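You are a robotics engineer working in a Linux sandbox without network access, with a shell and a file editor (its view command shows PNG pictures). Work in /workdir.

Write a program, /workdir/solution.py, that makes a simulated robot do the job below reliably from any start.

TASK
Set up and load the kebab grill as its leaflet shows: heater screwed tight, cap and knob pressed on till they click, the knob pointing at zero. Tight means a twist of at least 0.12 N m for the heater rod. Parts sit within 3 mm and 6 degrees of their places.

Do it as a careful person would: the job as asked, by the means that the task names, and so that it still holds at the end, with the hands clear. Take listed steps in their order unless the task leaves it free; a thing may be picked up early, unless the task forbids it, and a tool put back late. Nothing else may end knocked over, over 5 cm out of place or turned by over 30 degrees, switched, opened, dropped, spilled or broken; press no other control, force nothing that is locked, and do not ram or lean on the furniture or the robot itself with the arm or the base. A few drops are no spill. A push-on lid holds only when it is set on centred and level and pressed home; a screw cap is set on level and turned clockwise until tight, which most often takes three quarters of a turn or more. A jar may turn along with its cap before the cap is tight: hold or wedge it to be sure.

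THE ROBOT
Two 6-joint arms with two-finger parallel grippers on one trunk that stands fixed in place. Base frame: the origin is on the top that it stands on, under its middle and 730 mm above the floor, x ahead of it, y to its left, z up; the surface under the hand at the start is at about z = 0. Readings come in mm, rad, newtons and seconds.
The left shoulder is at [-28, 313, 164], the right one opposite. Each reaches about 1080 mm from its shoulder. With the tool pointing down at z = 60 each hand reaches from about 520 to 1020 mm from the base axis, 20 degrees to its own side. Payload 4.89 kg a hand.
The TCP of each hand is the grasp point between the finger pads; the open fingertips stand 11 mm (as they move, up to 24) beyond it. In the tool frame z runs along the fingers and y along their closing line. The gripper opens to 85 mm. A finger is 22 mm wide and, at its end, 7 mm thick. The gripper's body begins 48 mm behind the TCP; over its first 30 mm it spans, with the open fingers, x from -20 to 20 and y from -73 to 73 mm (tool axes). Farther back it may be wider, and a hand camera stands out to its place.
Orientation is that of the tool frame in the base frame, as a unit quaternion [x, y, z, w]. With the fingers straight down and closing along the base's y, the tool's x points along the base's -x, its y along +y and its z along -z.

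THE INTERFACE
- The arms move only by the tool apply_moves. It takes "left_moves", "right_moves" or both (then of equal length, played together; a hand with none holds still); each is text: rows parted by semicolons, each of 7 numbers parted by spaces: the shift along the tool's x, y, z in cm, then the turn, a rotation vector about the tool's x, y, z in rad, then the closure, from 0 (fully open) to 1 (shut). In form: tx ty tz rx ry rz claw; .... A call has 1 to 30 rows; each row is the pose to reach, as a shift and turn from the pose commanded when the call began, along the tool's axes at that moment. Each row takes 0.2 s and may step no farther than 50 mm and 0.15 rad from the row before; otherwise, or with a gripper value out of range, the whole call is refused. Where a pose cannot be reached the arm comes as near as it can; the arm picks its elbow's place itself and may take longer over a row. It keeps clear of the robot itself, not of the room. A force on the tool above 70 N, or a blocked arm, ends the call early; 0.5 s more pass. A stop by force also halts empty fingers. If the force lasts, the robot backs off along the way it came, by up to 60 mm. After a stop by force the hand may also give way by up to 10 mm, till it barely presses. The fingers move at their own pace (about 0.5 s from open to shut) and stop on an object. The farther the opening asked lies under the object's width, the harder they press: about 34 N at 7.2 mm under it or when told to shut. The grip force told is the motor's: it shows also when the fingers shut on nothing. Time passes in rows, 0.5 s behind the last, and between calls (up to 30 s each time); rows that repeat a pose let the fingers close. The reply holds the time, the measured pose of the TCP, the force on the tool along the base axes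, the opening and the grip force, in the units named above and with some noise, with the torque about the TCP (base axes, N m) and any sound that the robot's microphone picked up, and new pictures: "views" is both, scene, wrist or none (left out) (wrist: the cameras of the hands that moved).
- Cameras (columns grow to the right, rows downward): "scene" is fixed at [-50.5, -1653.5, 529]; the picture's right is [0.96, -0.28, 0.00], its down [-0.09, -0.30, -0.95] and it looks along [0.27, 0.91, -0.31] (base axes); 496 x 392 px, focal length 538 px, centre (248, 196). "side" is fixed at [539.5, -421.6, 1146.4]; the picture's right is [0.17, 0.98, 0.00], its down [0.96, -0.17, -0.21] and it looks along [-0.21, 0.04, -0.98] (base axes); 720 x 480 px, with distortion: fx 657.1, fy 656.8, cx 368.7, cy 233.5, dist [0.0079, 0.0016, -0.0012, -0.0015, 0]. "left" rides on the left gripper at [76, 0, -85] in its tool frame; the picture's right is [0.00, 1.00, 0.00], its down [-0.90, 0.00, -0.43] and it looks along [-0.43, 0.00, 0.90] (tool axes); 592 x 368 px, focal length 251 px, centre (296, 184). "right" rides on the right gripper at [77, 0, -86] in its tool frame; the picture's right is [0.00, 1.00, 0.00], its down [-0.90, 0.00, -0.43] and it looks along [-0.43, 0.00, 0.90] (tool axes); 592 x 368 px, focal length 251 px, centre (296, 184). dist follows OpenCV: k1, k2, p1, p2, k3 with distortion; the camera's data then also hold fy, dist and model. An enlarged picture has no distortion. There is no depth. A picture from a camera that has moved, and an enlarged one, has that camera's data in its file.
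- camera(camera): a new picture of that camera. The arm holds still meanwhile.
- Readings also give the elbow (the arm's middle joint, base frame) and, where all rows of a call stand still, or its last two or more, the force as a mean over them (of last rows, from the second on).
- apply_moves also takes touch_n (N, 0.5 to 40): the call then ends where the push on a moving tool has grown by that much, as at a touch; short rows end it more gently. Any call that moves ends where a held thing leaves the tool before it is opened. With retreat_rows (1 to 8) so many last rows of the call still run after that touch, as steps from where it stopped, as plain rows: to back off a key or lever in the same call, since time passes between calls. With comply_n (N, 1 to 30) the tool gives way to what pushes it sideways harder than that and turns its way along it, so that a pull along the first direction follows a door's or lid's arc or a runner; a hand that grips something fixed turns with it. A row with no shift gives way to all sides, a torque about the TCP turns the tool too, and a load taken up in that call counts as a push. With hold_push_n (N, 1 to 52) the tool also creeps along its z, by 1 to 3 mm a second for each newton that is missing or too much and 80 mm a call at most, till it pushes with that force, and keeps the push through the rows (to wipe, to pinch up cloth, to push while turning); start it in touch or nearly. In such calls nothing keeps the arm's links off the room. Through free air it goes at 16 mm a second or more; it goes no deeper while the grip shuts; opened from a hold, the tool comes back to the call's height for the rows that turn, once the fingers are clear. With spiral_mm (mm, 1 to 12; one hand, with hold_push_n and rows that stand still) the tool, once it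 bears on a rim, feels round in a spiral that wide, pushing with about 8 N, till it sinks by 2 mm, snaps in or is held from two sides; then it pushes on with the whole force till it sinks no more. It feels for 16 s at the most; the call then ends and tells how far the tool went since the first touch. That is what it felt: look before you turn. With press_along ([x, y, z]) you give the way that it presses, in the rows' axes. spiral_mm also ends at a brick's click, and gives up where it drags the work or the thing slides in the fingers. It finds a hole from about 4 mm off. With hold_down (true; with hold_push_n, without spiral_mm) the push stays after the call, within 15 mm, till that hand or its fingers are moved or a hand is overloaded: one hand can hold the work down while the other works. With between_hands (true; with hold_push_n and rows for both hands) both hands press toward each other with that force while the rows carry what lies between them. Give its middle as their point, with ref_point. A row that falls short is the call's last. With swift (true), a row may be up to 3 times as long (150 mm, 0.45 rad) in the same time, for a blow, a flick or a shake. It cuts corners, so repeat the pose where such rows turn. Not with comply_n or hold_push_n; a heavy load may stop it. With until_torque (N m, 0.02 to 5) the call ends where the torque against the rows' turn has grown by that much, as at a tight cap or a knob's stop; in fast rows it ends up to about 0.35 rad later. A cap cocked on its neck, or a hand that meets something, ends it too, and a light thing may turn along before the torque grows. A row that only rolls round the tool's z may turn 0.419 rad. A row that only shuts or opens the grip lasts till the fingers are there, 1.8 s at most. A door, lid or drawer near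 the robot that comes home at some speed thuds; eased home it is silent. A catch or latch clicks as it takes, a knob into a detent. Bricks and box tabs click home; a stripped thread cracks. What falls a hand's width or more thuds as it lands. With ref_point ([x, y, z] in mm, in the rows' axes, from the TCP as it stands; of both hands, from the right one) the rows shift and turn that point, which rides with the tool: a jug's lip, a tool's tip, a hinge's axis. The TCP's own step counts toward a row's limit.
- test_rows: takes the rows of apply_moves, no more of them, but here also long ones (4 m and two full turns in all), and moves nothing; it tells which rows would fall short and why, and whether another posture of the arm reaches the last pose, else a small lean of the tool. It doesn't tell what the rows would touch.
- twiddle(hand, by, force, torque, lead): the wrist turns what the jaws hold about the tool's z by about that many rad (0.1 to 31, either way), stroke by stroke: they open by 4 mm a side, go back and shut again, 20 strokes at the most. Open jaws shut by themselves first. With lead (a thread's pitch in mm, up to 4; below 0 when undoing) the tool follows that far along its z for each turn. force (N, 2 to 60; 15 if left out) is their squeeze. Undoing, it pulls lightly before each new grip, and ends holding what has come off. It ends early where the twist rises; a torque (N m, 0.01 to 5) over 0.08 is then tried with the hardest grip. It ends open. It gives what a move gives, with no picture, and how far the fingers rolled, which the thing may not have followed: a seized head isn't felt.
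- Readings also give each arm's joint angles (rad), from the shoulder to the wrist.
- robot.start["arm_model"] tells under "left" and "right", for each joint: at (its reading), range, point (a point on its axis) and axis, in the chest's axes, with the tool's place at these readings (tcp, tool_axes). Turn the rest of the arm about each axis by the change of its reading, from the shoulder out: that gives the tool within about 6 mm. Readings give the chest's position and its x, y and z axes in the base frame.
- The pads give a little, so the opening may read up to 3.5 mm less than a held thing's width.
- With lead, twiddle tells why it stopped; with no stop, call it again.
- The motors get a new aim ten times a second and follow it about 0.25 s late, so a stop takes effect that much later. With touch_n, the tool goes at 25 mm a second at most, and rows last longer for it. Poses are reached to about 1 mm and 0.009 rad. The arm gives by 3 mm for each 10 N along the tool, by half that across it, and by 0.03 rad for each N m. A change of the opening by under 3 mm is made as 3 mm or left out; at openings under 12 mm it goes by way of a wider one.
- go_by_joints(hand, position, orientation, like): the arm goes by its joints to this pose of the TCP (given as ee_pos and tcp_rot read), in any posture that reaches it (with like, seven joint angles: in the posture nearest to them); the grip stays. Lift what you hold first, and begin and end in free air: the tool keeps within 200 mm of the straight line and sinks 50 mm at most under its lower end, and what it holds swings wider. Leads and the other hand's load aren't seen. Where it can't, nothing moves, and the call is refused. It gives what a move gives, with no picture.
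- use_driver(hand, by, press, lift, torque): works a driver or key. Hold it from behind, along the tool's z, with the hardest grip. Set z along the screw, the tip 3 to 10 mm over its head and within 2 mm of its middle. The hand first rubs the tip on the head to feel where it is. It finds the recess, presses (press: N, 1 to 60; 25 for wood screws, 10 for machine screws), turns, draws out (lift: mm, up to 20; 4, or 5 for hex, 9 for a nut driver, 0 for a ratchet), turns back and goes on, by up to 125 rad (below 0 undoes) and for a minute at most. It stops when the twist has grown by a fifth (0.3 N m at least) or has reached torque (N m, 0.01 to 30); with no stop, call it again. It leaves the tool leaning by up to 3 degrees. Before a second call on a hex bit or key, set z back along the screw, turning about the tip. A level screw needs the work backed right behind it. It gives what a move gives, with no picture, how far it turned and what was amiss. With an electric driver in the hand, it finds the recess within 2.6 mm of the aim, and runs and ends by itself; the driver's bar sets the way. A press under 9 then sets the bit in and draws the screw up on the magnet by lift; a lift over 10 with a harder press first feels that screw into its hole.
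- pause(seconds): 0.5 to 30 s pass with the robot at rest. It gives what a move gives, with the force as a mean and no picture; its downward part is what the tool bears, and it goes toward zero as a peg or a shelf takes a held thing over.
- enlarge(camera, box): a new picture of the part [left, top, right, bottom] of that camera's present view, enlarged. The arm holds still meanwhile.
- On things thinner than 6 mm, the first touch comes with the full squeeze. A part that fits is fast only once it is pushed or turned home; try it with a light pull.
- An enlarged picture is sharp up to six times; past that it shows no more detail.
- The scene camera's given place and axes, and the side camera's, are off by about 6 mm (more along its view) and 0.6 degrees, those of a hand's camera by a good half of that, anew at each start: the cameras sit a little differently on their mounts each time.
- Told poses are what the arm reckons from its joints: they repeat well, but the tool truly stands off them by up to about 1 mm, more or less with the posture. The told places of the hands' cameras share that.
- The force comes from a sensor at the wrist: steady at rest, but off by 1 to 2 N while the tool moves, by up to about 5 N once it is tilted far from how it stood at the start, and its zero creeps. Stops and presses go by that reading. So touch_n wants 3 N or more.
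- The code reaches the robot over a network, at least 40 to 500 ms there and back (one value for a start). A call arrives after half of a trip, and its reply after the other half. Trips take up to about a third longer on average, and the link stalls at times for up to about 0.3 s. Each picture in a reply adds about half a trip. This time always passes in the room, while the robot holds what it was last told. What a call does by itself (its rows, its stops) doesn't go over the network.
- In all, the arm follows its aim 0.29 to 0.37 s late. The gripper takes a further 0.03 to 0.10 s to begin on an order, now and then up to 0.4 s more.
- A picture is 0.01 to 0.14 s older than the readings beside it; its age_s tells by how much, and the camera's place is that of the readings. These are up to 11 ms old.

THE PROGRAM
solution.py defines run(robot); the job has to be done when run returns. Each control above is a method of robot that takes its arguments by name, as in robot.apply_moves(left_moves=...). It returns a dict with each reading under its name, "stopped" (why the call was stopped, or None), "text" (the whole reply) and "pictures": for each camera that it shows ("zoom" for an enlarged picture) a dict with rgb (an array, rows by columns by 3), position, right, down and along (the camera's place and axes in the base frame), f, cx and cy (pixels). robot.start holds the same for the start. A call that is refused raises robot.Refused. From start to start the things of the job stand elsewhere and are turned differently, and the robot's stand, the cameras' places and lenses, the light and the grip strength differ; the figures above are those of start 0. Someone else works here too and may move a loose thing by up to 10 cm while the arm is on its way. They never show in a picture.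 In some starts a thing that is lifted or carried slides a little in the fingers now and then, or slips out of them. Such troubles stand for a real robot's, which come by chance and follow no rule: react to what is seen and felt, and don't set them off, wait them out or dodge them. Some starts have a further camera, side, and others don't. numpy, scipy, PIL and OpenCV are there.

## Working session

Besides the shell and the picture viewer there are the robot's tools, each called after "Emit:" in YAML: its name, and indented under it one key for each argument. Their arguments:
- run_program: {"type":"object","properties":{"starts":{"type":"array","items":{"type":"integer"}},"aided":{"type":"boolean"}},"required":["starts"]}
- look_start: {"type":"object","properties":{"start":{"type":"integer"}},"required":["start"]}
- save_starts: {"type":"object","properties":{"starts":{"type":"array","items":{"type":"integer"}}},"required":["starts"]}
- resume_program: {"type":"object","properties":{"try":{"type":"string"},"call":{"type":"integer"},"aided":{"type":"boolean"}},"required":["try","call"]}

Start 0 reads:
clock: 0.0
left_ee_pos: [466.6, -87.8, 345.7]
left_tcp_rot: [-0.001, 1.0, 0.0, 0.0]
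left_ft_force: [0.0, 0.0, 0.0]
left_torque: [0.0, 0.0, 0.0]
left_opening: 85.2
left_gripper_force: 0.1
left_joint angles: [0.688, 0.349, 0.0, 1.159, 1.508, 1.571, 0.689]
left_elbow: [167.9, 322.1, 563.1]
right_ee_pos: [351.5, -889.7, 358.9]
right_tcp_rot: [0.0, 1.0, -0.001, 0.0]
right_ft_force: [0.0, 0.0, 0.0]
right_torque: [0.0, 0.0, 0.0]
right_opening: 85.2
right_gripper_force: 0.2
right_joint angles: [-1.262, 0.103, 0.0, 1.431, 1.538, 1.571, -1.262]
right_elbow: [80.0, -459.0, 587.0]
chest position: [-0.0, -0.0, 163.9]
chest axes: [[1.0, 0.0004, 0.0], [-0.0004, 1.0, 0.0], [0.0, 0.0, 1.0]]
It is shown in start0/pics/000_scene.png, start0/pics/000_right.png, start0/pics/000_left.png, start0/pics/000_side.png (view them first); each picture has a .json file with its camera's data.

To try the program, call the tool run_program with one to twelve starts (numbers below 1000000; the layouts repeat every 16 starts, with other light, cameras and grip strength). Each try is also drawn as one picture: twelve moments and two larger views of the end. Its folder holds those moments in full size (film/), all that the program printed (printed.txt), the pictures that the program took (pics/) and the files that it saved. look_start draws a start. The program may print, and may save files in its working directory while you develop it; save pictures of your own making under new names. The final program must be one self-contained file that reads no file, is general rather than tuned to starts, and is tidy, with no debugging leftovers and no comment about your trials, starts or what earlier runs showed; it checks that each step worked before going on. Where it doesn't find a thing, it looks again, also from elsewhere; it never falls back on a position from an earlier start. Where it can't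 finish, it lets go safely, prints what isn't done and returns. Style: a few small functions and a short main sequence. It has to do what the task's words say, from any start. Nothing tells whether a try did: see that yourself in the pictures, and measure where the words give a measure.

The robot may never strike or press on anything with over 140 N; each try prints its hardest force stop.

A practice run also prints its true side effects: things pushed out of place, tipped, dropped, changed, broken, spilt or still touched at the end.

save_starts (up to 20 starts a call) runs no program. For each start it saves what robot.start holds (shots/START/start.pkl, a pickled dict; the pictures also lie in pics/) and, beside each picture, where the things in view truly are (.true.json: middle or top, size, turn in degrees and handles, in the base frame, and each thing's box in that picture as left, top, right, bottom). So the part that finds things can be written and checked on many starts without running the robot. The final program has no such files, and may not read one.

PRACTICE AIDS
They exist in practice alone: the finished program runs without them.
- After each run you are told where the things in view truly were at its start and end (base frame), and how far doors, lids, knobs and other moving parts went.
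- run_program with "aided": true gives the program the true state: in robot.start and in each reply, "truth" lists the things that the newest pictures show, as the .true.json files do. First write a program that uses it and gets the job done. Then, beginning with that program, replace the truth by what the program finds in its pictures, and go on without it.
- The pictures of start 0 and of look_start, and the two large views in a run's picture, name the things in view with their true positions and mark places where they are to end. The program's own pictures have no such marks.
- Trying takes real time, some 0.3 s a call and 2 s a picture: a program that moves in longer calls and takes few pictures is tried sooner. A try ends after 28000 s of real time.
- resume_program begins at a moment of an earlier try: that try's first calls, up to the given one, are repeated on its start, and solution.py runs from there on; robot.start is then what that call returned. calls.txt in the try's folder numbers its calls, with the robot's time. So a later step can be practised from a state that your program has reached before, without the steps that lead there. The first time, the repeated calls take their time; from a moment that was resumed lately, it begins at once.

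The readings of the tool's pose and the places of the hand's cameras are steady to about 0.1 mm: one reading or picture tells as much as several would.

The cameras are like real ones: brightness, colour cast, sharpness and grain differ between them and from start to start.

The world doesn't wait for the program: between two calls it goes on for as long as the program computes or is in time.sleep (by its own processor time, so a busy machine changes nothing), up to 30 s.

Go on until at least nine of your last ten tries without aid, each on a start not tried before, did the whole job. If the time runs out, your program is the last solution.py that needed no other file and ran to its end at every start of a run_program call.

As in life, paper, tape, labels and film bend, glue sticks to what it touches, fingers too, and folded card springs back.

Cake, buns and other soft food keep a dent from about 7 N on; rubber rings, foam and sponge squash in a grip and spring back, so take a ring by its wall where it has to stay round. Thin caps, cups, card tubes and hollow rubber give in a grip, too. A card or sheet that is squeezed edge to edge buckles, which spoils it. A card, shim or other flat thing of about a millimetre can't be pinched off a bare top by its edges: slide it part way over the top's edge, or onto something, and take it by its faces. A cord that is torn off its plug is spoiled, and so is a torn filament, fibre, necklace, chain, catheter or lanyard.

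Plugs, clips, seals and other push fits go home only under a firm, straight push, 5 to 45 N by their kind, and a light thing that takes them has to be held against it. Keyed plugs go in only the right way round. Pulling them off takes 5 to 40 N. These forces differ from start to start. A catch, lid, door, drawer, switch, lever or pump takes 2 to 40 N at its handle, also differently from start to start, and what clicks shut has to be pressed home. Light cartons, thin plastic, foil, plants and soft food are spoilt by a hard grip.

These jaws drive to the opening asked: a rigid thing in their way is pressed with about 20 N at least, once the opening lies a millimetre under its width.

```bash
cd /workdir; ls -laR . | head -50; for f in start0/pics/*.json; do echo $f; cat $f; echo; done; nproc; python3 -c "import cv2, scipy, numpy; print(cv2.__version__, scipy.__version__, numpy.__version__)"
```

```text
.:
total 16
drwxr-xr-x  4 agent agent 4096 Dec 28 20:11 .
drwxr-xr-x 22 root  root  4096 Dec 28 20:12 ..
drwxr-xr-x  2 agent agent 4096 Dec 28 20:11 pics
drwxr-xr-x  3 agent agent 4096 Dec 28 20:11 start0

./pics:
total 8
drwxr-xr-x 2 agent agent 4096 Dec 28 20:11 .
drwxr-xr-x 4 agent agent 4096 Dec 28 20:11 ..

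./start0:
total 12
drwxr-xr-x 3 agent agent 4096 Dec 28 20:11 .
drwxr-xr-x 4 agent agent 4096 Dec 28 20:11 ..
drwxr-xr-x 2 agent agent 4096 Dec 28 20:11 pics

./start0/pics:
total 1464
drwxr-xr-x 2 agent agent   4096 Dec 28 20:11 .
drwxr-xr-x 3 agent agent   4096 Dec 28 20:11 ..
-rw-r--r-- 1 agent agent    194 Jan  1  1970 000_left.json
-rw-r--r-- 1 agent agent 293927 Jan  1  1970 000_left.png
-rw-r--r-- 1 agent agent    195 Jan  1  1970 000_right.json
-rw-r--r-- 1 agent agent 321159 Jan  1  1970 000_right.png
-rw-r--r-- 1 agent agent    197 Jan  1  1970 000_scene.json
-rw-r--r-- 1 agent agent 337236 Jan  1  1970 000_scene.png
-rw-r--r-- 1 agent agent    275 Jan  1  1970 000_side.json
-rw-r--r-- 1 agent agent 514690 Jan  1  1970 000_side.png
start0/pics/000_left.json
{"position": [390.1, -87.0, 431.3], "right": [-0.0009, 1.0, -0.0012], "down": [0.9029, 0.0013, 0.4298], "along": [0.4298, -0.0007, -0.9029], "f": 251.4, "cx": 296.0, "cy": 184.0, "age_s": 0.032}
start0/pics/000_right.json
{"position": [273.6, -888.3, 445.4], "right": [-0.0004, 1.0, -0.0033], "down": [0.9026, 0.0018, 0.4307], "along": [0.4307, -0.0028, -0.9026], "f": 251.4, "cx": 296.0, "cy": 184.0, "age_s": 0.032}
start0/pics/000_scene.json
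{"position": [-50.5, -1653.5, 529.0], "right": [0.9587, -0.2843, 0.0], "down": [-0.0885, -0.2984, -0.9503], "along": [0.2702, 0.9111, -0.3112], "f": 538.5, "cx": 248.0, "cy": 196.0, "age_s": 0.089}
start0/pics/000_side.json
{"position": [539.5, -421.6, 1146.4], "right": [0.1745, 0.9847, 0.0], "down": [0.9623, -0.1706, -0.2117], "along": [-0.2084, 0.0369, -0.9773], "f": 657.1, "cx": 368.7, "cy": 233.5, "fy": 656.8, "dist": [0.0079, 0.0016, -0.0012, -0.0015, 0], "model": "radial", "age_s": 0.102}
2
4.12.0 1.16.1 2.3.5
```

View /workdir/start0/pics/000_scene.png

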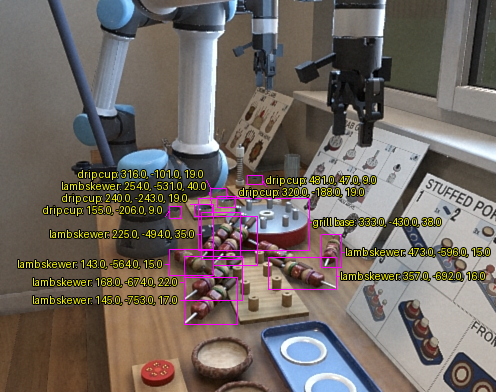

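View /workdir/start0/pics/000_right.png

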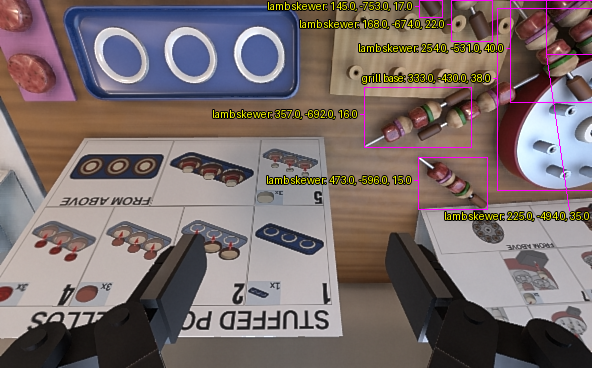

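View /workdir/start0/pics/000_left.png

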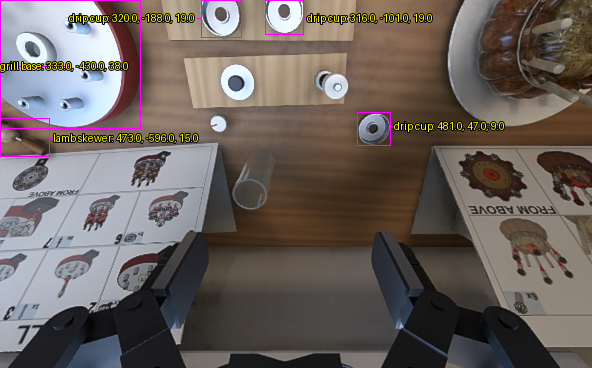

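View /workdir/start0/pics/000_side.png

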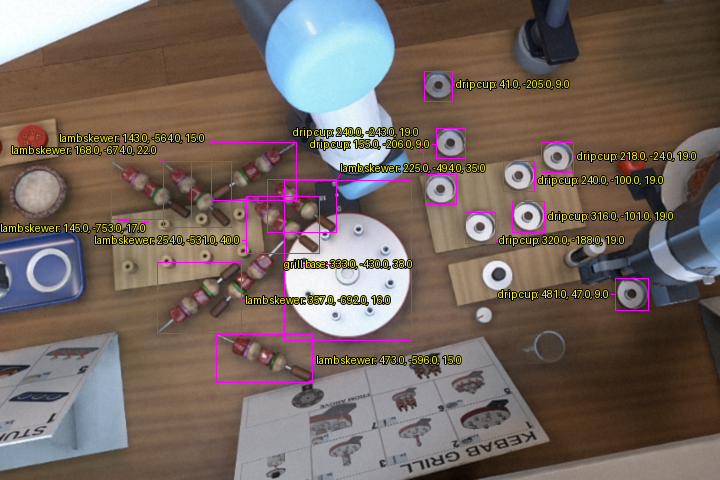

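Emit:
save_starts:
  starts: [0,1,2,3,4,5,6,7,8,9,10,11,12,13,14,15]

```text
shots/0: start.pkl, pics/000_scene.true.json, pics/000_right.true.json, pics/000_left.true.json, pics/000_side.true.json
shots/1: start.pkl, pics/000_scene.true.json, pics/000_right.true.json, pics/000_left.true.json, pics/000_side.true.json
shots/2: start.pkl, pics/000_scene.true.json, pics/000_right.true.json, pics/000_left.true.json, pics/000_side.true.json
shots/3: start.pkl, pics/000_scene.true.json, pics/000_right.true.json, pics/000_left.true.json, pics/000_side.true.json
shots/4: start.pkl, pics/000_scene.true.json, pics/000_right.true.json, pics/000_left.true.json, pics/000_side.true.json
shots/5: start.pkl, pics/000_scene.true.json, pics/000_right.true.json, pics/000_left.true.json, pics/000_side.true.json
shots/6: start.pkl, pics/000_scene.true.json, pics/000_right.true.json, pics/000_left.true.json, pics/000_side.true.json
shots/7: start.pkl, pics/000_scene.true.json, pics/000_right.true.json, pics/000_left.true.json, pics/000_side.true.json
shots/8: start.pkl, pics/000_scene.true.json, pics/000_right.true.json, pics/000_left.true.json, pics/000_side.true.json
shots/9: start.pkl, pics/000_scene.true.json, pics/000_right.true.json, pics/000_left.true.json, pics/000_side.true.json
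shots/10: start.pkl, pics/000_scene.true.json, pics/000_right.true.json, pics/000_left.true.json, pics/000_side.true.json
shots/11: start.pkl, pics/000_scene.true.json, pics/000_right.true.json, pics/000_left.true.json, pics/000_side.true.json
shots/12: start.pkl, pics/000_scene.true.json, pics/000_right.true.json, pics/000_left.true.json, pics/000_side.true.json
shots/13: start.pkl, pics/000_scene.true.json, pics/000_right.true.json, pics/000_left.true.json, pics/000_side.true.json
shots/14: start.pkl, pics/000_scene.true.json, pics/000_right.true.json, pics/000_left.true.json, pics/000_side.true.json
shots/15: start.pkl, pics/000_scene.true.json, pics/000_right.true.json, pics/000_left.true.json, pics/000_side.true.json
```

```bash
cd /workdir; ls -R shots/0 shots/1; for c in scene side left right; do echo == $c; cat shots/0/pics/000_$c.true.json; echo; done; python3 -c "
import pickle
d=pickle.load(open('shots/0/start.pkl','rb'))
for k,v in d.items():
    if k=='pictures':
        for c,p in v.items(): print(c,{a:(b if a!='rgb' else b.shape) for a,b in p.items()})
    else: print(k,':',v)
"
```

```text
shots/0:
pics
start.pkl

shots/0/pics:
000_left.json
000_left.png
000_left.true.json
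000_right.json
000_right.png
000_right.true.json
000_scene.json
000_scene.png
000_scene.true.json
000_side.json
000_side.png
000_side.true.json

shots/1:
pics
start.pkl

shots/1/pics:
000_left.json
000_left.png
000_left.true.json
000_right.json
000_right.png
000_right.true.json
000_scene.json
000_scene.png
000_scene.true.json
000_side.json
000_side.png
000_side.true.json
== scene
{"time_s": 0.0, "things": [{"name": "grill base", "centre": [333.0, -430.0, 38.0], "size": [216.0, 281.0, 76.0], "yaw": -92.0, "tilt": 0, "foot_top_z": [0.0, 76.0], "box": [198, 198, 309, 250]}, {"name": "drip cup", "centre": [240.0, -243.0, 19.0], "size": [52.0, 52.0, 17.0], "yaw": 90.0, "tilt": 0, "foot_top_z": [10.0, 27.0], "box": [194, 204, 213, 216]}, {"name": "lamb skewer", "centre": [145.0, -753.0, 17.0], "size": [31.0, 29.0, 178.0], "yaw": 135.0, "tilt": 88, "foot_top_z": [-1.0, 34.0], "box": [184, 277, 237, 324]}, {"name": "drip cup", "centre": [481.0, 47.0, 9.0], "size": [52.0, 52.0, 17.0], "yaw": 11.0, "tilt": 0, "foot_top_z": [0.0, 17.0], "box": [247, 175, 262, 184]}, {"name": "lamb skewer", "centre": [357.0, -692.0, 16.0], "size": [31.0, 29.0, 178.0], "yaw": -149.0, "tilt": 88, "foot_top_z": [-1.0, 34.0], "box": [268, 257, 336, 289]}, {"name": "drip cup", "centre": [41.0, -205.0, 9.0], "size": [52.0, 52.0, 17.0], "yaw": 142.0, "tilt": 0, "foot_top_z": [0.0, 17.0]}, {"name": "lamb skewer", "centre": [225.0, -494.0, 35.0], "size": [31.0, 29.0, 178.0], "yaw": -116.0, "tilt": 67, "foot_top_z": [-16.0, 86.0], "box": [201, 212, 240, 259]}, {"name": "drip cup", "centre": [320.0, -188.0, 19.0], "size": [52.0, 52.0, 17.0], "yaw": -97.0, "tilt": 0, "foot_top_z": [10.0, 27.0], "box": [217, 196, 235, 207]}, {"name": "lamb skewer", "centre": [254.0, -531.0, 40.0], "size": [31.0, 29.0, 178.0], "yaw":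 6.0, "tilt": 71, "foot_top_z": [-6.0, 85.0], "box": [213, 216, 257, 265]}, {"name": "drip cup", "centre": [240.0, -100.0, 19.0], "size": [52.0, 52.0, 17.0], "yaw": 90.0, "tilt": 0, "foot_top_z": [10.0, 27.0]}, {"name": "lamb skewer", "centre": [168.0, -674.0, 22.0], "size": [31.0, 29.0, 178.0], "yaw": 126.0, "tilt": 83, "foot_top_z": [-6.0, 49.0], "box": [184, 256, 242, 300]}, {"name": "drip cup", "centre": [316.0, -101.0, 19.0], "size": [52.0, 52.0, 17.0], "yaw": 90.0, "tilt": 0, "foot_top_z": [10.0, 27.0], "box": [210, 188, 226, 198]}, {"name": "lamb skewer", "centre": [473.0, -596.0, 15.0], "size": [31.0, 29.0, 178.0], "yaw": -34.0, "tilt": 90, "foot_top_z": [-6.0, 36.0], "box": [321, 234, 341, 267]}, {"name": "drip cup", "centre": [155.0, -206.0, 9.0], "size": [52.0, 52.0, 17.0], "yaw": 5.0, "tilt": 0, "foot_top_z": [0.0, 17.0], "box": [169, 206, 181, 218]}, {"name": "lamb skewer", "centre": [143.0, -564.0, 15.0], "size": [31.0, 29.0, 178.0], "yaw": 25.0, "tilt": 90, "foot_top_z": [0.0, 30.0], "box": [169, 249, 213, 275]}, {"name": "drip cup", "centre": [218.0, -24.0, 19.0], "size": [52.0, 52.0, 17.0], "yaw": -119.0, "tilt": 0, "foot_top_z": [10.0, 27.0]}]}
== side
{"time_s": 0.0, "things": [{"name": "grill base", "centre": [333.0, -430.0, 38.0], "size": [216.0, 281.0, 76.0], "yaw": -92.0, "tilt": 0, "foot_top_z": [0.0, 76.0], "box": [284, 180, 411, 340]}, {"name": "drip cup", "centre": [240.0, -243.0, 19.0], "size": [52.0, 52.0, 17.0], "yaw": 90.0, "tilt": 0, "foot_top_z": [10.0, 27.0], "box": [425, 174, 456, 204]}, {"name": "lamb skewer", "centre": [145.0, -753.0, 17.0], "size": [31.0, 29.0, 178.0], "yaw": 135.0, "tilt": 88, "foot_top_z": [-1.0, 34.0], "box": [111, 161, 191, 219]}, {"name": "drip cup", "centre": [481.0, 47.0, 9.0], "size": [52.0, 52.0, 17.0], "yaw":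 11.0, "tilt": 0, "foot_top_z": [0.0, 17.0], "box": [615, 278, 648, 310]}, {"name": "lamb skewer", "centre": [357.0, -692.0, 16.0], "size": [31.0, 29.0, 178.0], "yaw": -149.0, "tilt": 88, "foot_top_z": [-1.0, 34.0], "box": [157, 262, 241, 333]}, {"name": "drip cup", "centre": [41.0, -205.0, 9.0], "size": [52.0, 52.0, 17.0], "yaw": 142.0, "tilt": 0, "foot_top_z": [0.0, 17.0], "box": [424, 71, 452, 101]}, {"name": "lamb skewer", "centre": [225.0, -494.0, 35.0], "size": [31.0, 29.0, 178.0], "yaw": -116.0, "tilt": 67, "foot_top_z": [-16.0, 86.0], "box": [267, 179, 336, 232]}, {"name": "drip cup", "centre": [320.0, -188.0, 19.0], "size": [52.0, 52.0, 17.0], "yaw": -97.0, "tilt": 0, "foot_top_z": [10.0, 27.0], "box": [465, 212, 495, 243]}, {"name": "lamb skewer", "centre": [254.0, -531.0, 40.0], "size": [31.0, 29.0, 178.0], "yaw": 6.0, "tilt": 71, "foot_top_z": [-6.0, 85.0], "box": [246, 196, 319, 253]}, {"name": "drip cup", "centre": [240.0, -100.0, 19.0], "size": [52.0, 52.0, 17.0], "yaw": 90.0, "tilt": 0, "foot_top_z": [10.0, 27.0], "box": [503, 161, 534, 191]}, {"name": "lamb skewer", "centre": [168.0, -674.0, 22.0], "size": [31.0, 29.0, 178.0], "yaw": 126.0, "tilt": 83, "foot_top_z": [-6.0, 49.0], "box": [163, 161, 231, 227]}, {"name": "drip cup", "centre": [316.0, -101.0, 19.0], "size": [52.0, 52.0, 17.0], "yaw": 90.0, "tilt": 0, "foot_top_z": [10.0, 27.0], "box": [512, 201, 544, 232]}, {"name": "lamb skewer", "centre": [473.0, -596.0, 15.0], "size": [31.0, 29.0, 178.0], "yaw": -34.0, "tilt": 90, "foot_top_z": [-6.0, 36.0], "box": [216, 334, 312, 382]}, {"name": "drip cup", "centre": [155.0, -206.0, 9.0], "size": [52.0, 52.0, 17.0], "yaw": 5.0, "tilt": 0, "foot_top_z": [0.0, 17.0], "box": [436, 128, 465, 158]}, {"name": "lamb skewer", "centre": [143.0, -564.0, 15.0], "size":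 [31.0, 29.0, 178.0], "yaw": 25.0, "tilt": 90, "foot_top_z": [0.0, 30.0], "box": [211, 142, 296, 200]}, {"name": "drip cup", "centre": [218.0, -24.0, 19.0], "size": [52.0, 52.0, 17.0], "yaw": -119.0, "tilt": 0, "foot_top_z": [10.0, 27.0], "box": [541, 142, 573, 172]}]}
== left
{"time_s": 0.0, "things": [{"name": "grill base", "centre": [333.0, -430.0, 38.0], "size": [216.0, 281.0, 76.0], "yaw": -92.0, "tilt": 0, "foot_top_z": [0.0, 76.0], "box": [0, 0, 140, 128]}, {"name": "drip cup", "centre": [240.0, -243.0, 19.0], "size": [52.0, 52.0, 17.0], "yaw": 90.0, "tilt": 0, "foot_top_z": [10.0, 27.0]}, {"name": "lamb skewer", "centre": [145.0, -753.0, 17.0], "size": [31.0, 29.0, 178.0], "yaw": 135.0, "tilt": 88, "foot_top_z": [-1.0, 34.0]}, {"name": "drip cup", "centre": [481.0, 47.0, 9.0], "size": [52.0, 52.0, 17.0], "yaw": 11.0, "tilt": 0, "foot_top_z": [0.0, 17.0], "box": [357, 112, 390, 145]}, {"name": "lamb skewer", "centre": [357.0, -692.0, 16.0], "size": [31.0, 29.0, 178.0], "yaw": -149.0, "tilt": 88, "foot_top_z": [-1.0, 34.0]}, {"name": "drip cup", "centre": [41.0, -205.0, 9.0], "size": [52.0, 52.0, 17.0], "yaw": 142.0, "tilt": 0, "foot_top_z": [0.0, 17.0]}, {"name": "lamb skewer", "centre": [225.0, -494.0, 35.0], "size": [31.0, 29.0, 178.0], "yaw": -116.0, "tilt": 67, "foot_top_z": [-16.0, 86.0]}, {"name": "drip cup", "centre": [320.0, -188.0, 19.0], "size": [52.0, 52.0, 17.0], "yaw": -97.0, "tilt": 0, "foot_top_z": [10.0, 27.0], "box": [201, 0, 241, 37]}, {"name": "lamb skewer", "centre": [254.0, -531.0, 40.0], "size": [31.0, 29.0, 178.0], "yaw": 6.0, "tilt": 71, "foot_top_z": [-6.0, 85.0]}, {"name": "drip cup", "centre": [240.0, -100.0, 19.0], "size": [52.0, 52.0, 17.0], "yaw": 90.0, "tilt": 0, "foot_top_z": [10.0, 27.0]}, {"name": "lamb skewer", "centre": [168.0,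 -674.0, 22.0], "size": [31.0, 29.0, 178.0], "yaw": 126.0, "tilt": 83, "foot_top_z": [-6.0, 49.0]}, {"name": "drip cup", "centre": [316.0, -101.0, 19.0], "size": [52.0, 52.0, 17.0], "yaw": 90.0, "tilt": 0, "foot_top_z": [10.0, 27.0], "box": [265, 0, 303, 34]}, {"name": "lamb skewer", "centre": [473.0, -596.0, 15.0], "size": [31.0, 29.0, 178.0], "yaw": -34.0, "tilt": 90, "foot_top_z": [-6.0, 36.0], "box": [0, 118, 49, 156]}, {"name": "drip cup", "centre": [155.0, -206.0, 9.0], "size": [52.0, 52.0, 17.0], "yaw": 5.0, "tilt": 0, "foot_top_z": [0.0, 17.0]}, {"name": "lamb skewer", "centre": [143.0, -564.0, 15.0], "size": [31.0, 29.0, 178.0], "yaw": 25.0, "tilt": 90, "foot_top_z": [0.0, 30.0]}, {"name": "drip cup", "centre": [218.0, -24.0, 19.0], "size": [52.0, 52.0, 17.0], "yaw": -119.0, "tilt": 0, "foot_top_z": [10.0, 27.0]}]}
== right
{"time_s": 0.0, "things": [{"name": "grill base", "centre": [333.0, -430.0, 38.0], "size": [216.0, 281.0, 76.0], "yaw": -92.0, "tilt": 0, "foot_top_z": [0.0, 76.0], "box": [497, 8, 592, 190]}, {"name": "drip cup", "centre": [240.0, -243.0, 19.0], "size": [52.0, 52.0, 17.0], "yaw": 90.0, "tilt": 0, "foot_top_z": [10.0, 27.0]}, {"name": "lamb skewer", "centre": [145.0, -753.0, 17.0], "size": [31.0, 29.0, 178.0], "yaw": 135.0, "tilt": 88, "foot_top_z": [-1.0, 34.0], "box": [419, 0, 442, 17]}, {"name": "drip cup", "centre": [481.0, 47.0, 9.0], "size": [52.0, 52.0, 17.0], "yaw": 11.0, "tilt": 0, "foot_top_z": [0.0, 17.0]}, {"name": "lamb skewer", "centre": [357.0, -692.0, 16.0], "size": [31.0, 29.0, 178.0], "yaw": -149.0, "tilt": 88, "foot_top_z": [-1.0, 34.0], "box": [364, 87, 471, 147]}, {"name": "drip cup", "centre": [41.0, -205.0, 9.0], "size": [52.0, 52.0, 17.0], "yaw": 142.0, "tilt": 0, "foot_top_z": [0.0, 17.0]}, {"name": "lamb skewer", "centre":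 [225.0, -494.0, 35.0], "size": [31.0, 29.0, 178.0], "yaw": -116.0, "tilt": 67, "foot_top_z": [-16.0, 86.0], "box": [546, 0, 592, 54]}, {"name": "drip cup", "centre": [320.0, -188.0, 19.0], "size": [52.0, 52.0, 17.0], "yaw": -97.0, "tilt": 0, "foot_top_z": [10.0, 27.0]}, {"name": "lamb skewer", "centre": [254.0, -531.0, 40.0], "size": [31.0, 29.0, 178.0], "yaw": 6.0, "tilt": 71, "foot_top_z": [-6.0, 85.0], "box": [510, 0, 592, 102]}, {"name": "drip cup", "centre": [240.0, -100.0, 19.0], "size": [52.0, 52.0, 17.0], "yaw": 90.0, "tilt": 0, "foot_top_z": [10.0, 27.0]}, {"name": "lamb skewer", "centre": [168.0, -674.0, 22.0], "size": [31.0, 29.0, 178.0], "yaw": 126.0, "tilt": 83, "foot_top_z": [-6.0, 49.0], "box": [451, 0, 492, 41]}, {"name": "drip cup", "centre": [316.0, -101.0, 19.0], "size": [52.0, 52.0, 17.0], "yaw": 90.0, "tilt": 0, "foot_top_z": [10.0, 27.0]}, {"name": "lamb skewer", "centre": [473.0, -596.0, 15.0], "size": [31.0, 29.0, 178.0], "yaw": -34.0, "tilt": 90, "foot_top_z": [-6.0, 36.0], "box": [418, 157, 487, 209]}, {"name": "drip cup", "centre": [155.0, -206.0, 9.0], "size": [52.0, 52.0, 17.0], "yaw": 5.0, "tilt": 0, "foot_top_z": [0.0, 17.0]}, {"name": "lamb skewer", "centre": [143.0, -564.0, 15.0], "size": [31.0, 29.0, 178.0], "yaw": 25.0, "tilt": 90, "foot_top_z": [0.0, 30.0]}, {"name": "drip cup", "centre": [218.0, -24.0, 19.0], "size": [52.0, 52.0, 17.0], "yaw": -119.0, "tilt": 0, "foot_top_z": [10.0, 27.0]}]}
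stopped : None
text : clock: 0.0
left_ee_pos: [466.6, -87.8, 345.7]
left_tcp_rot: [-0.001, 1.0, 0.0, 0.0]
left_ft_force: [0.0, 0.0, 0.0]
left_torque: [0.0, 0.0, 0.0]
left_opening: 85.2
left_gripper_force: 0.1
left_joint angles: [0.688, 0.349, 0.0, 1.159, 1.508, 1.571, 0.689]
left_elbow: [167.9, 322.1, 563.1]
right_ee_pos: [351.5, -889.7, 358.9]
right_tcp_rot: [0.0, 1.0, -0.001, 0.0]
right_ft_force: [0.0, 0.0, 0.0]
right_torque: [0.0, 0.0, 0.0]
right_opening: 85.2
right_gripper_force: 0.2
right_joint angles: [-1.262, 0.103, 0.0, 1.431, 1.538, 1.571, -1.262]
right_elbow: [80.0, -459.0, 587.0]
chest position: [-0.0, -0.0, 163.9]
chest axes: [[1.0, 0.0004, 0.0], [-0.0004, 1.0, 0.0], [0.0, 0.0, 1.0]]
clock : 0.0
left_ee_pos : [466.6, -87.8, 345.7]
left_tcp_rot : [-0.001, 1.0, 0.0, 0.0]
left_ft_force : [0.0, 0.0, 0.0]
left_torque : [0.0, 0.0, 0.0]
left_opening : 85.2
left_gripper_force : 0.1
left_joint angles : [0.688, 0.349, 0.0, 1.159, 1.508, 1.571, 0.689]
left_elbow : [167.9, 322.1, 563.1]
right_ee_pos : [351.5, -889.7, 358.9]
right_tcp_rot : [0.0, 1.0, -0.001, 0.0]
right_ft_force : [0.0, 0.0, 0.0]
right_torque : [0.0, 0.0, 0.0]
right_opening : 85.2
right_gripper_force : 0.2
right_joint angles : [-1.262, 0.103, 0.0, 1.431, 1.538, 1.571, -1.262]
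right_elbow : [80.0, -459.0, 587.0]
chest position : [-0.0, -0.0, 163.9]
chest axes : [[1.0, 0.0004, 0.0], [-0.0004, 1.0, 0.0], [0.0, 0.0, 1.0]]
scene {'position': array([  -50.5, -1653.5,   529. ]), 'right': array([ 0.9587, -0.2843,  0.    ]), 'down': array([-0.0885, -0.2984, -0.9503]), 'along': array([ 0.2702,  0.9111, -0.3112]), 'f': 538.5, 'cx': 248.0, 'cy': 196.0, 'age_s': 0.089, 'rgb': (392, 496, 3)}
right {'position': array([ 273.6, -888.3,  445.4]), 'right': array([-4.0e-04,  1.0e+00, -3.3e-03]), 'down': array([0.9026, 0.0018, 0.4307]), 'along': array([ 0.4307, -0.0028, -0.9026]), 'f': 251.4, 'cx': 296.0, 'cy': 184.0, 'age_s': 0.032, 'rgb': (368, 592, 3)}
left {'position': array([390.1, -87. , 431.3]), 'right': array([-9.0e-04,  1.0e+00, -1.2e-03]), 'down': array([0.9029, 0.0013, 0.4298]), 'along': array([ 4.298e-01, -7.000e-04, -9.029e-01]), 'f': 251.4, 'cx': 296.0, 'cy': 184.0, 'age_s': 0.032, 'rgb': (368, 592, 3)}
side {'position': array([ 539.5, -421.6, 1146.4]), 'right': array([0.1745, 0.9847, 0.    ]), 'down': array([ 0.9623, -0.1706, -0.2117]), 'along': array([-0.2084,  0.0369, -0.9773]), 'f': 657.1, 'cx': 368.7, 'cy': 233.5, 'fy': 656.8, 'dist': array([ 0.0079,  0.0016, -0.0012, -0.0015,  0.    ]), 'model': 'radial', 'age_s': 0.102, 'rgb': (480, 720, 3)}
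arm_model : {'left': {'at': [0.68818, 0.34907, 0.0, 1.15942, 1.50796, 1.5708, 0.68888], 'range': [[-2.96706, 2.96706], [-1.65806, 1.95477], [0.0, 0.0], [0.03491, 2.86234], [-1.15192, 4.76475], [-2.96706, 2.96706], [-3.05433, 3.05433]], 'point': [[60.0, 420.0, 0.0], [-27.6, 313.4, 0.0], [-27.6, 313.4, 0.0], [167.8, 322.3, 399.4], [470.0, 73.8, 423.8], [389.4, -24.3, 423.8], [466.6, -87.8, 323.8]], 'axis': [[0.0, 0.0, -1.0], [0.6351, 0.7724, 0.0], [0.0, 0.0, 0.0], [0.6351, 0.7724, 0.0], [-0.6351, -0.7724, 0.0], [0.7724, -0.6351, -0.0005], [0.0004, -0.0003, 1.0]], 'slides': [False, False, False, False, False, False, False], 'tcp': [466.5, -87.7, 181.7], 'tool_axes': [[-1.0, -0.0008, 0.0004], [-0.0008, 1.0, 0.0003], [-0.0004, 0.0003, -1.0]]}, 'right': {'at': [-1.261, 0.10297, 0.0, 1.43204, 1.53676, 1.57062, -1.26152], 'range': [[-2.96706, 2.96706], [-1.65806, 1.95477], [0.0, 0.0], [0.03491, 2.86234], [-1.15192, 4.76475], [-2.96706, 2.96706], [-3.05433, 3.05433]], 'point': [[60.0, -420.0, 0.0], [191.4, -377.9, 0.0], [191.4, -377.9, 0.0], [80.0, -459.5, 422.8], [199.4, -832.6, 436.8], [320.4, -793.9, 436.8], [350.9, -889.3, 337.0]], 'axis': [[0.0, 0.0, 1.0], [0.9524, 0.3048, 0.0], [0.0, 0.0, 0.0], [0.9524, 0.3048, 0.0], [-0.9524, -0.3048, 0.0], [-0.3048, 0.9524, -0.0019], [0.0007, -0.0017, -1.0]], 'slides': [False, False, False, False, False, False, False], 'tcp': [351.0, -889.5, 195.0], 'tool_axes': [[-1.0, -0.0005, -0.0007], [-0.0004, 1.0, -0.0017], [0.0007, -0.0017, -1.0]]}}
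```

```bash
cd /workdir; mkdir -p tmp; cat > tmp/mont.py <<'E'
import pickle, numpy as np, cv2
from PIL import Image
for g in range(4):
    ims=[]
    for s in range(4*g,4*g+4):
        d=pickle.load(open(f'shots/{s}/start.pkl','rb'))
        print(s,list(d['pictures']),d['left_ee_pos'],d['right_ee_pos'],d['chest position'],d['chest axes'][0], d['pictures']['scene']['position'], d['pictures']['side']['position'], d['pictures']['left']['f'])
        im=d['pictures']['side']['rgb'].copy()
        cv2.putText(im,str(s),(10,30),0,1,(255,255,0),2)
        ims.append(im)
    m=np.vstack([np.hstack(ims[:2]),np.hstack(ims[2:])])
    Image.fromarray(m).save(f'tmp/side{g}.png')
E
python3 tmp/mont.py
```

```text
0 ['scene', 'right', 'left', 'side'] [466.6, -87.8, 345.7] [351.5, -889.7, 358.9] [-0.0, -0.0, 163.9] [1.0, 0.0004, 0.0] [  -50.5 -1653.5   529. ] [ 539.5 -421.6 1146.4] 251.4
1 ['scene', 'right', 'left', 'side'] [456.8, 434.7, 306.7] [653.5, -282.0, 272.3] [0.3, 0.1, 164.0] [1.0, 0.0, 0.0] [ 201.5 -956.8  511.7] [ -32.6  543.4 1000.8] 251.4
2 ['scene', 'right', 'left', 'side'] [472.1, -50.4, 293.4] [350.3, -898.0, 258.9] [0.1, -0.1, 164.0] [1.0, 0.0004, 0.0] [ 499.8 -527.7 1184.7] [-125.4 -549.  1520.8] 251.4
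3 ['scene', 'right', 'left', 'side'] [472.7, -45.9, 282.7] [341.9, -930.4, 282.4] [0.1, -0.0, 163.8] [1.0, 0.0, 0.0] [ 525.9 -295.4 1133.7] [-93.5 138.6 843.3] 251.4
4 ['scene', 'right', 'left', 'side'] [473.4, -36.8, 282.7] [460.2, -565.6, 367.3] [0.1, 0.0, 163.9] [1.0, 0.0004, 0.0] [ 601.4 -991.8  430. ] [  63.5    3.6 1171.2] 251.4
5 ['scene', 'right', 'left', 'side'] [472.8, -47.4, 275.9] [351.2, -891.8, 280.0] [-0.0, -0.1, 164.0] [1.0, 0.0004, 0.0] [513.  565.8 482. ] [ -14.7  190.3 1001. ] 251.4
6 ['scene', 'right', 'left', 'side'] [385.3, -49.0, 336.0] [374.4, -465.2, 304.8] [-0.2, 0.0, 164.0] [1.0, 0.0004, 0.0] [487.1 753.6 564.1] [-117.4   29.5 1136.3] 251.4
7 ['scene', 'right', 'left', 'side'] [560.6, -24.6, 319.3] [341.9, -930.5, 271.6] [-0.2, 0.1, 163.9] [1.0, 0.0, 0.0] [  587.3 -1732.3   525.8] [-159.8 -758.2 1473.3] 251.4
8 ['scene', 'right', 'left', 'side'] [387.9, -18.4, 353.6] [198.9, -955.3, 271.5] [-0.3, -0.0, 164.0] [1.0, 0.0, 0.0] [539.9 468.  439.9] [ -643.2 -1204.4   971.3] 251.4
9 ['scene', 'right', 'left', 'side'] [473.5, -33.7, 287.5] [653.8, -281.9, 272.4] [-0.1, 0.0, 164.0] [1.0, 0.0, 0.0] [ -128.2 -1324.1   528. ] [ 414.4 -396.7 1178.2] 251.4
10 ['scene', 'right', 'left', 'side'] [388.3, -1.8, 352.0] [69.0, -767.6, 272.8] [0.0, 0.0, 164.0] [1.0, 0.0, 0.0] [-101.7  -44.9  846.7] [ 582.9 -327.3 1101.3] 251.4
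11 ['scene', 'right', 'left', 'side'] [473.6, -33.0, 276.4] [466.9, -569.5, 343.4] [-0.1, 0.1, 163.8] [1.0, 0.0004, 0.0] [456.6 854.3 505.1] [ -45.6  -82.3 1176. ] 251.4
12 ['scene', 'right', 'left', 'side'] [561.5, 2.0, 316.9] [653.3, -282.2, 271.8] [-0.1, 0.0, 164.0] [1.0, 0.0, 0.0] [ 317.8 -911.9  501.8] [ -69.7   -3.7 1108.1] 251.4
13 ['scene', 'right', 'left', 'side'] [559.4, -38.1, 334.6] [350.3, -897.5, 330.5] [0.2, -0.1, 164.1] [1.0, 0.0004, 0.0] [508.4 488.  555. ] [ -481.5 -1221.3   959.5] 251.4
14 ['scene', 'right', 'left', 'side'] [560.8, 16.1, 339.1] [654.2, -282.3, 271.7] [0.2, 0.1, 164.0] [1.0, 0.0, 0.0] [ 391.6 -967.2  402.6] [  4.3 769.4 702.6] 251.4
15 ['scene', 'right', 'left', 'side'] [467.1, -84.0, 368.1] [341.8, -930.8, 271.6] [-0.1, -0.1, 164.0] [1.0, 0.0, 0.0] [ 96.4 630.3 500.5] [ 641.1 -466.8 1203.2] 251.4
```

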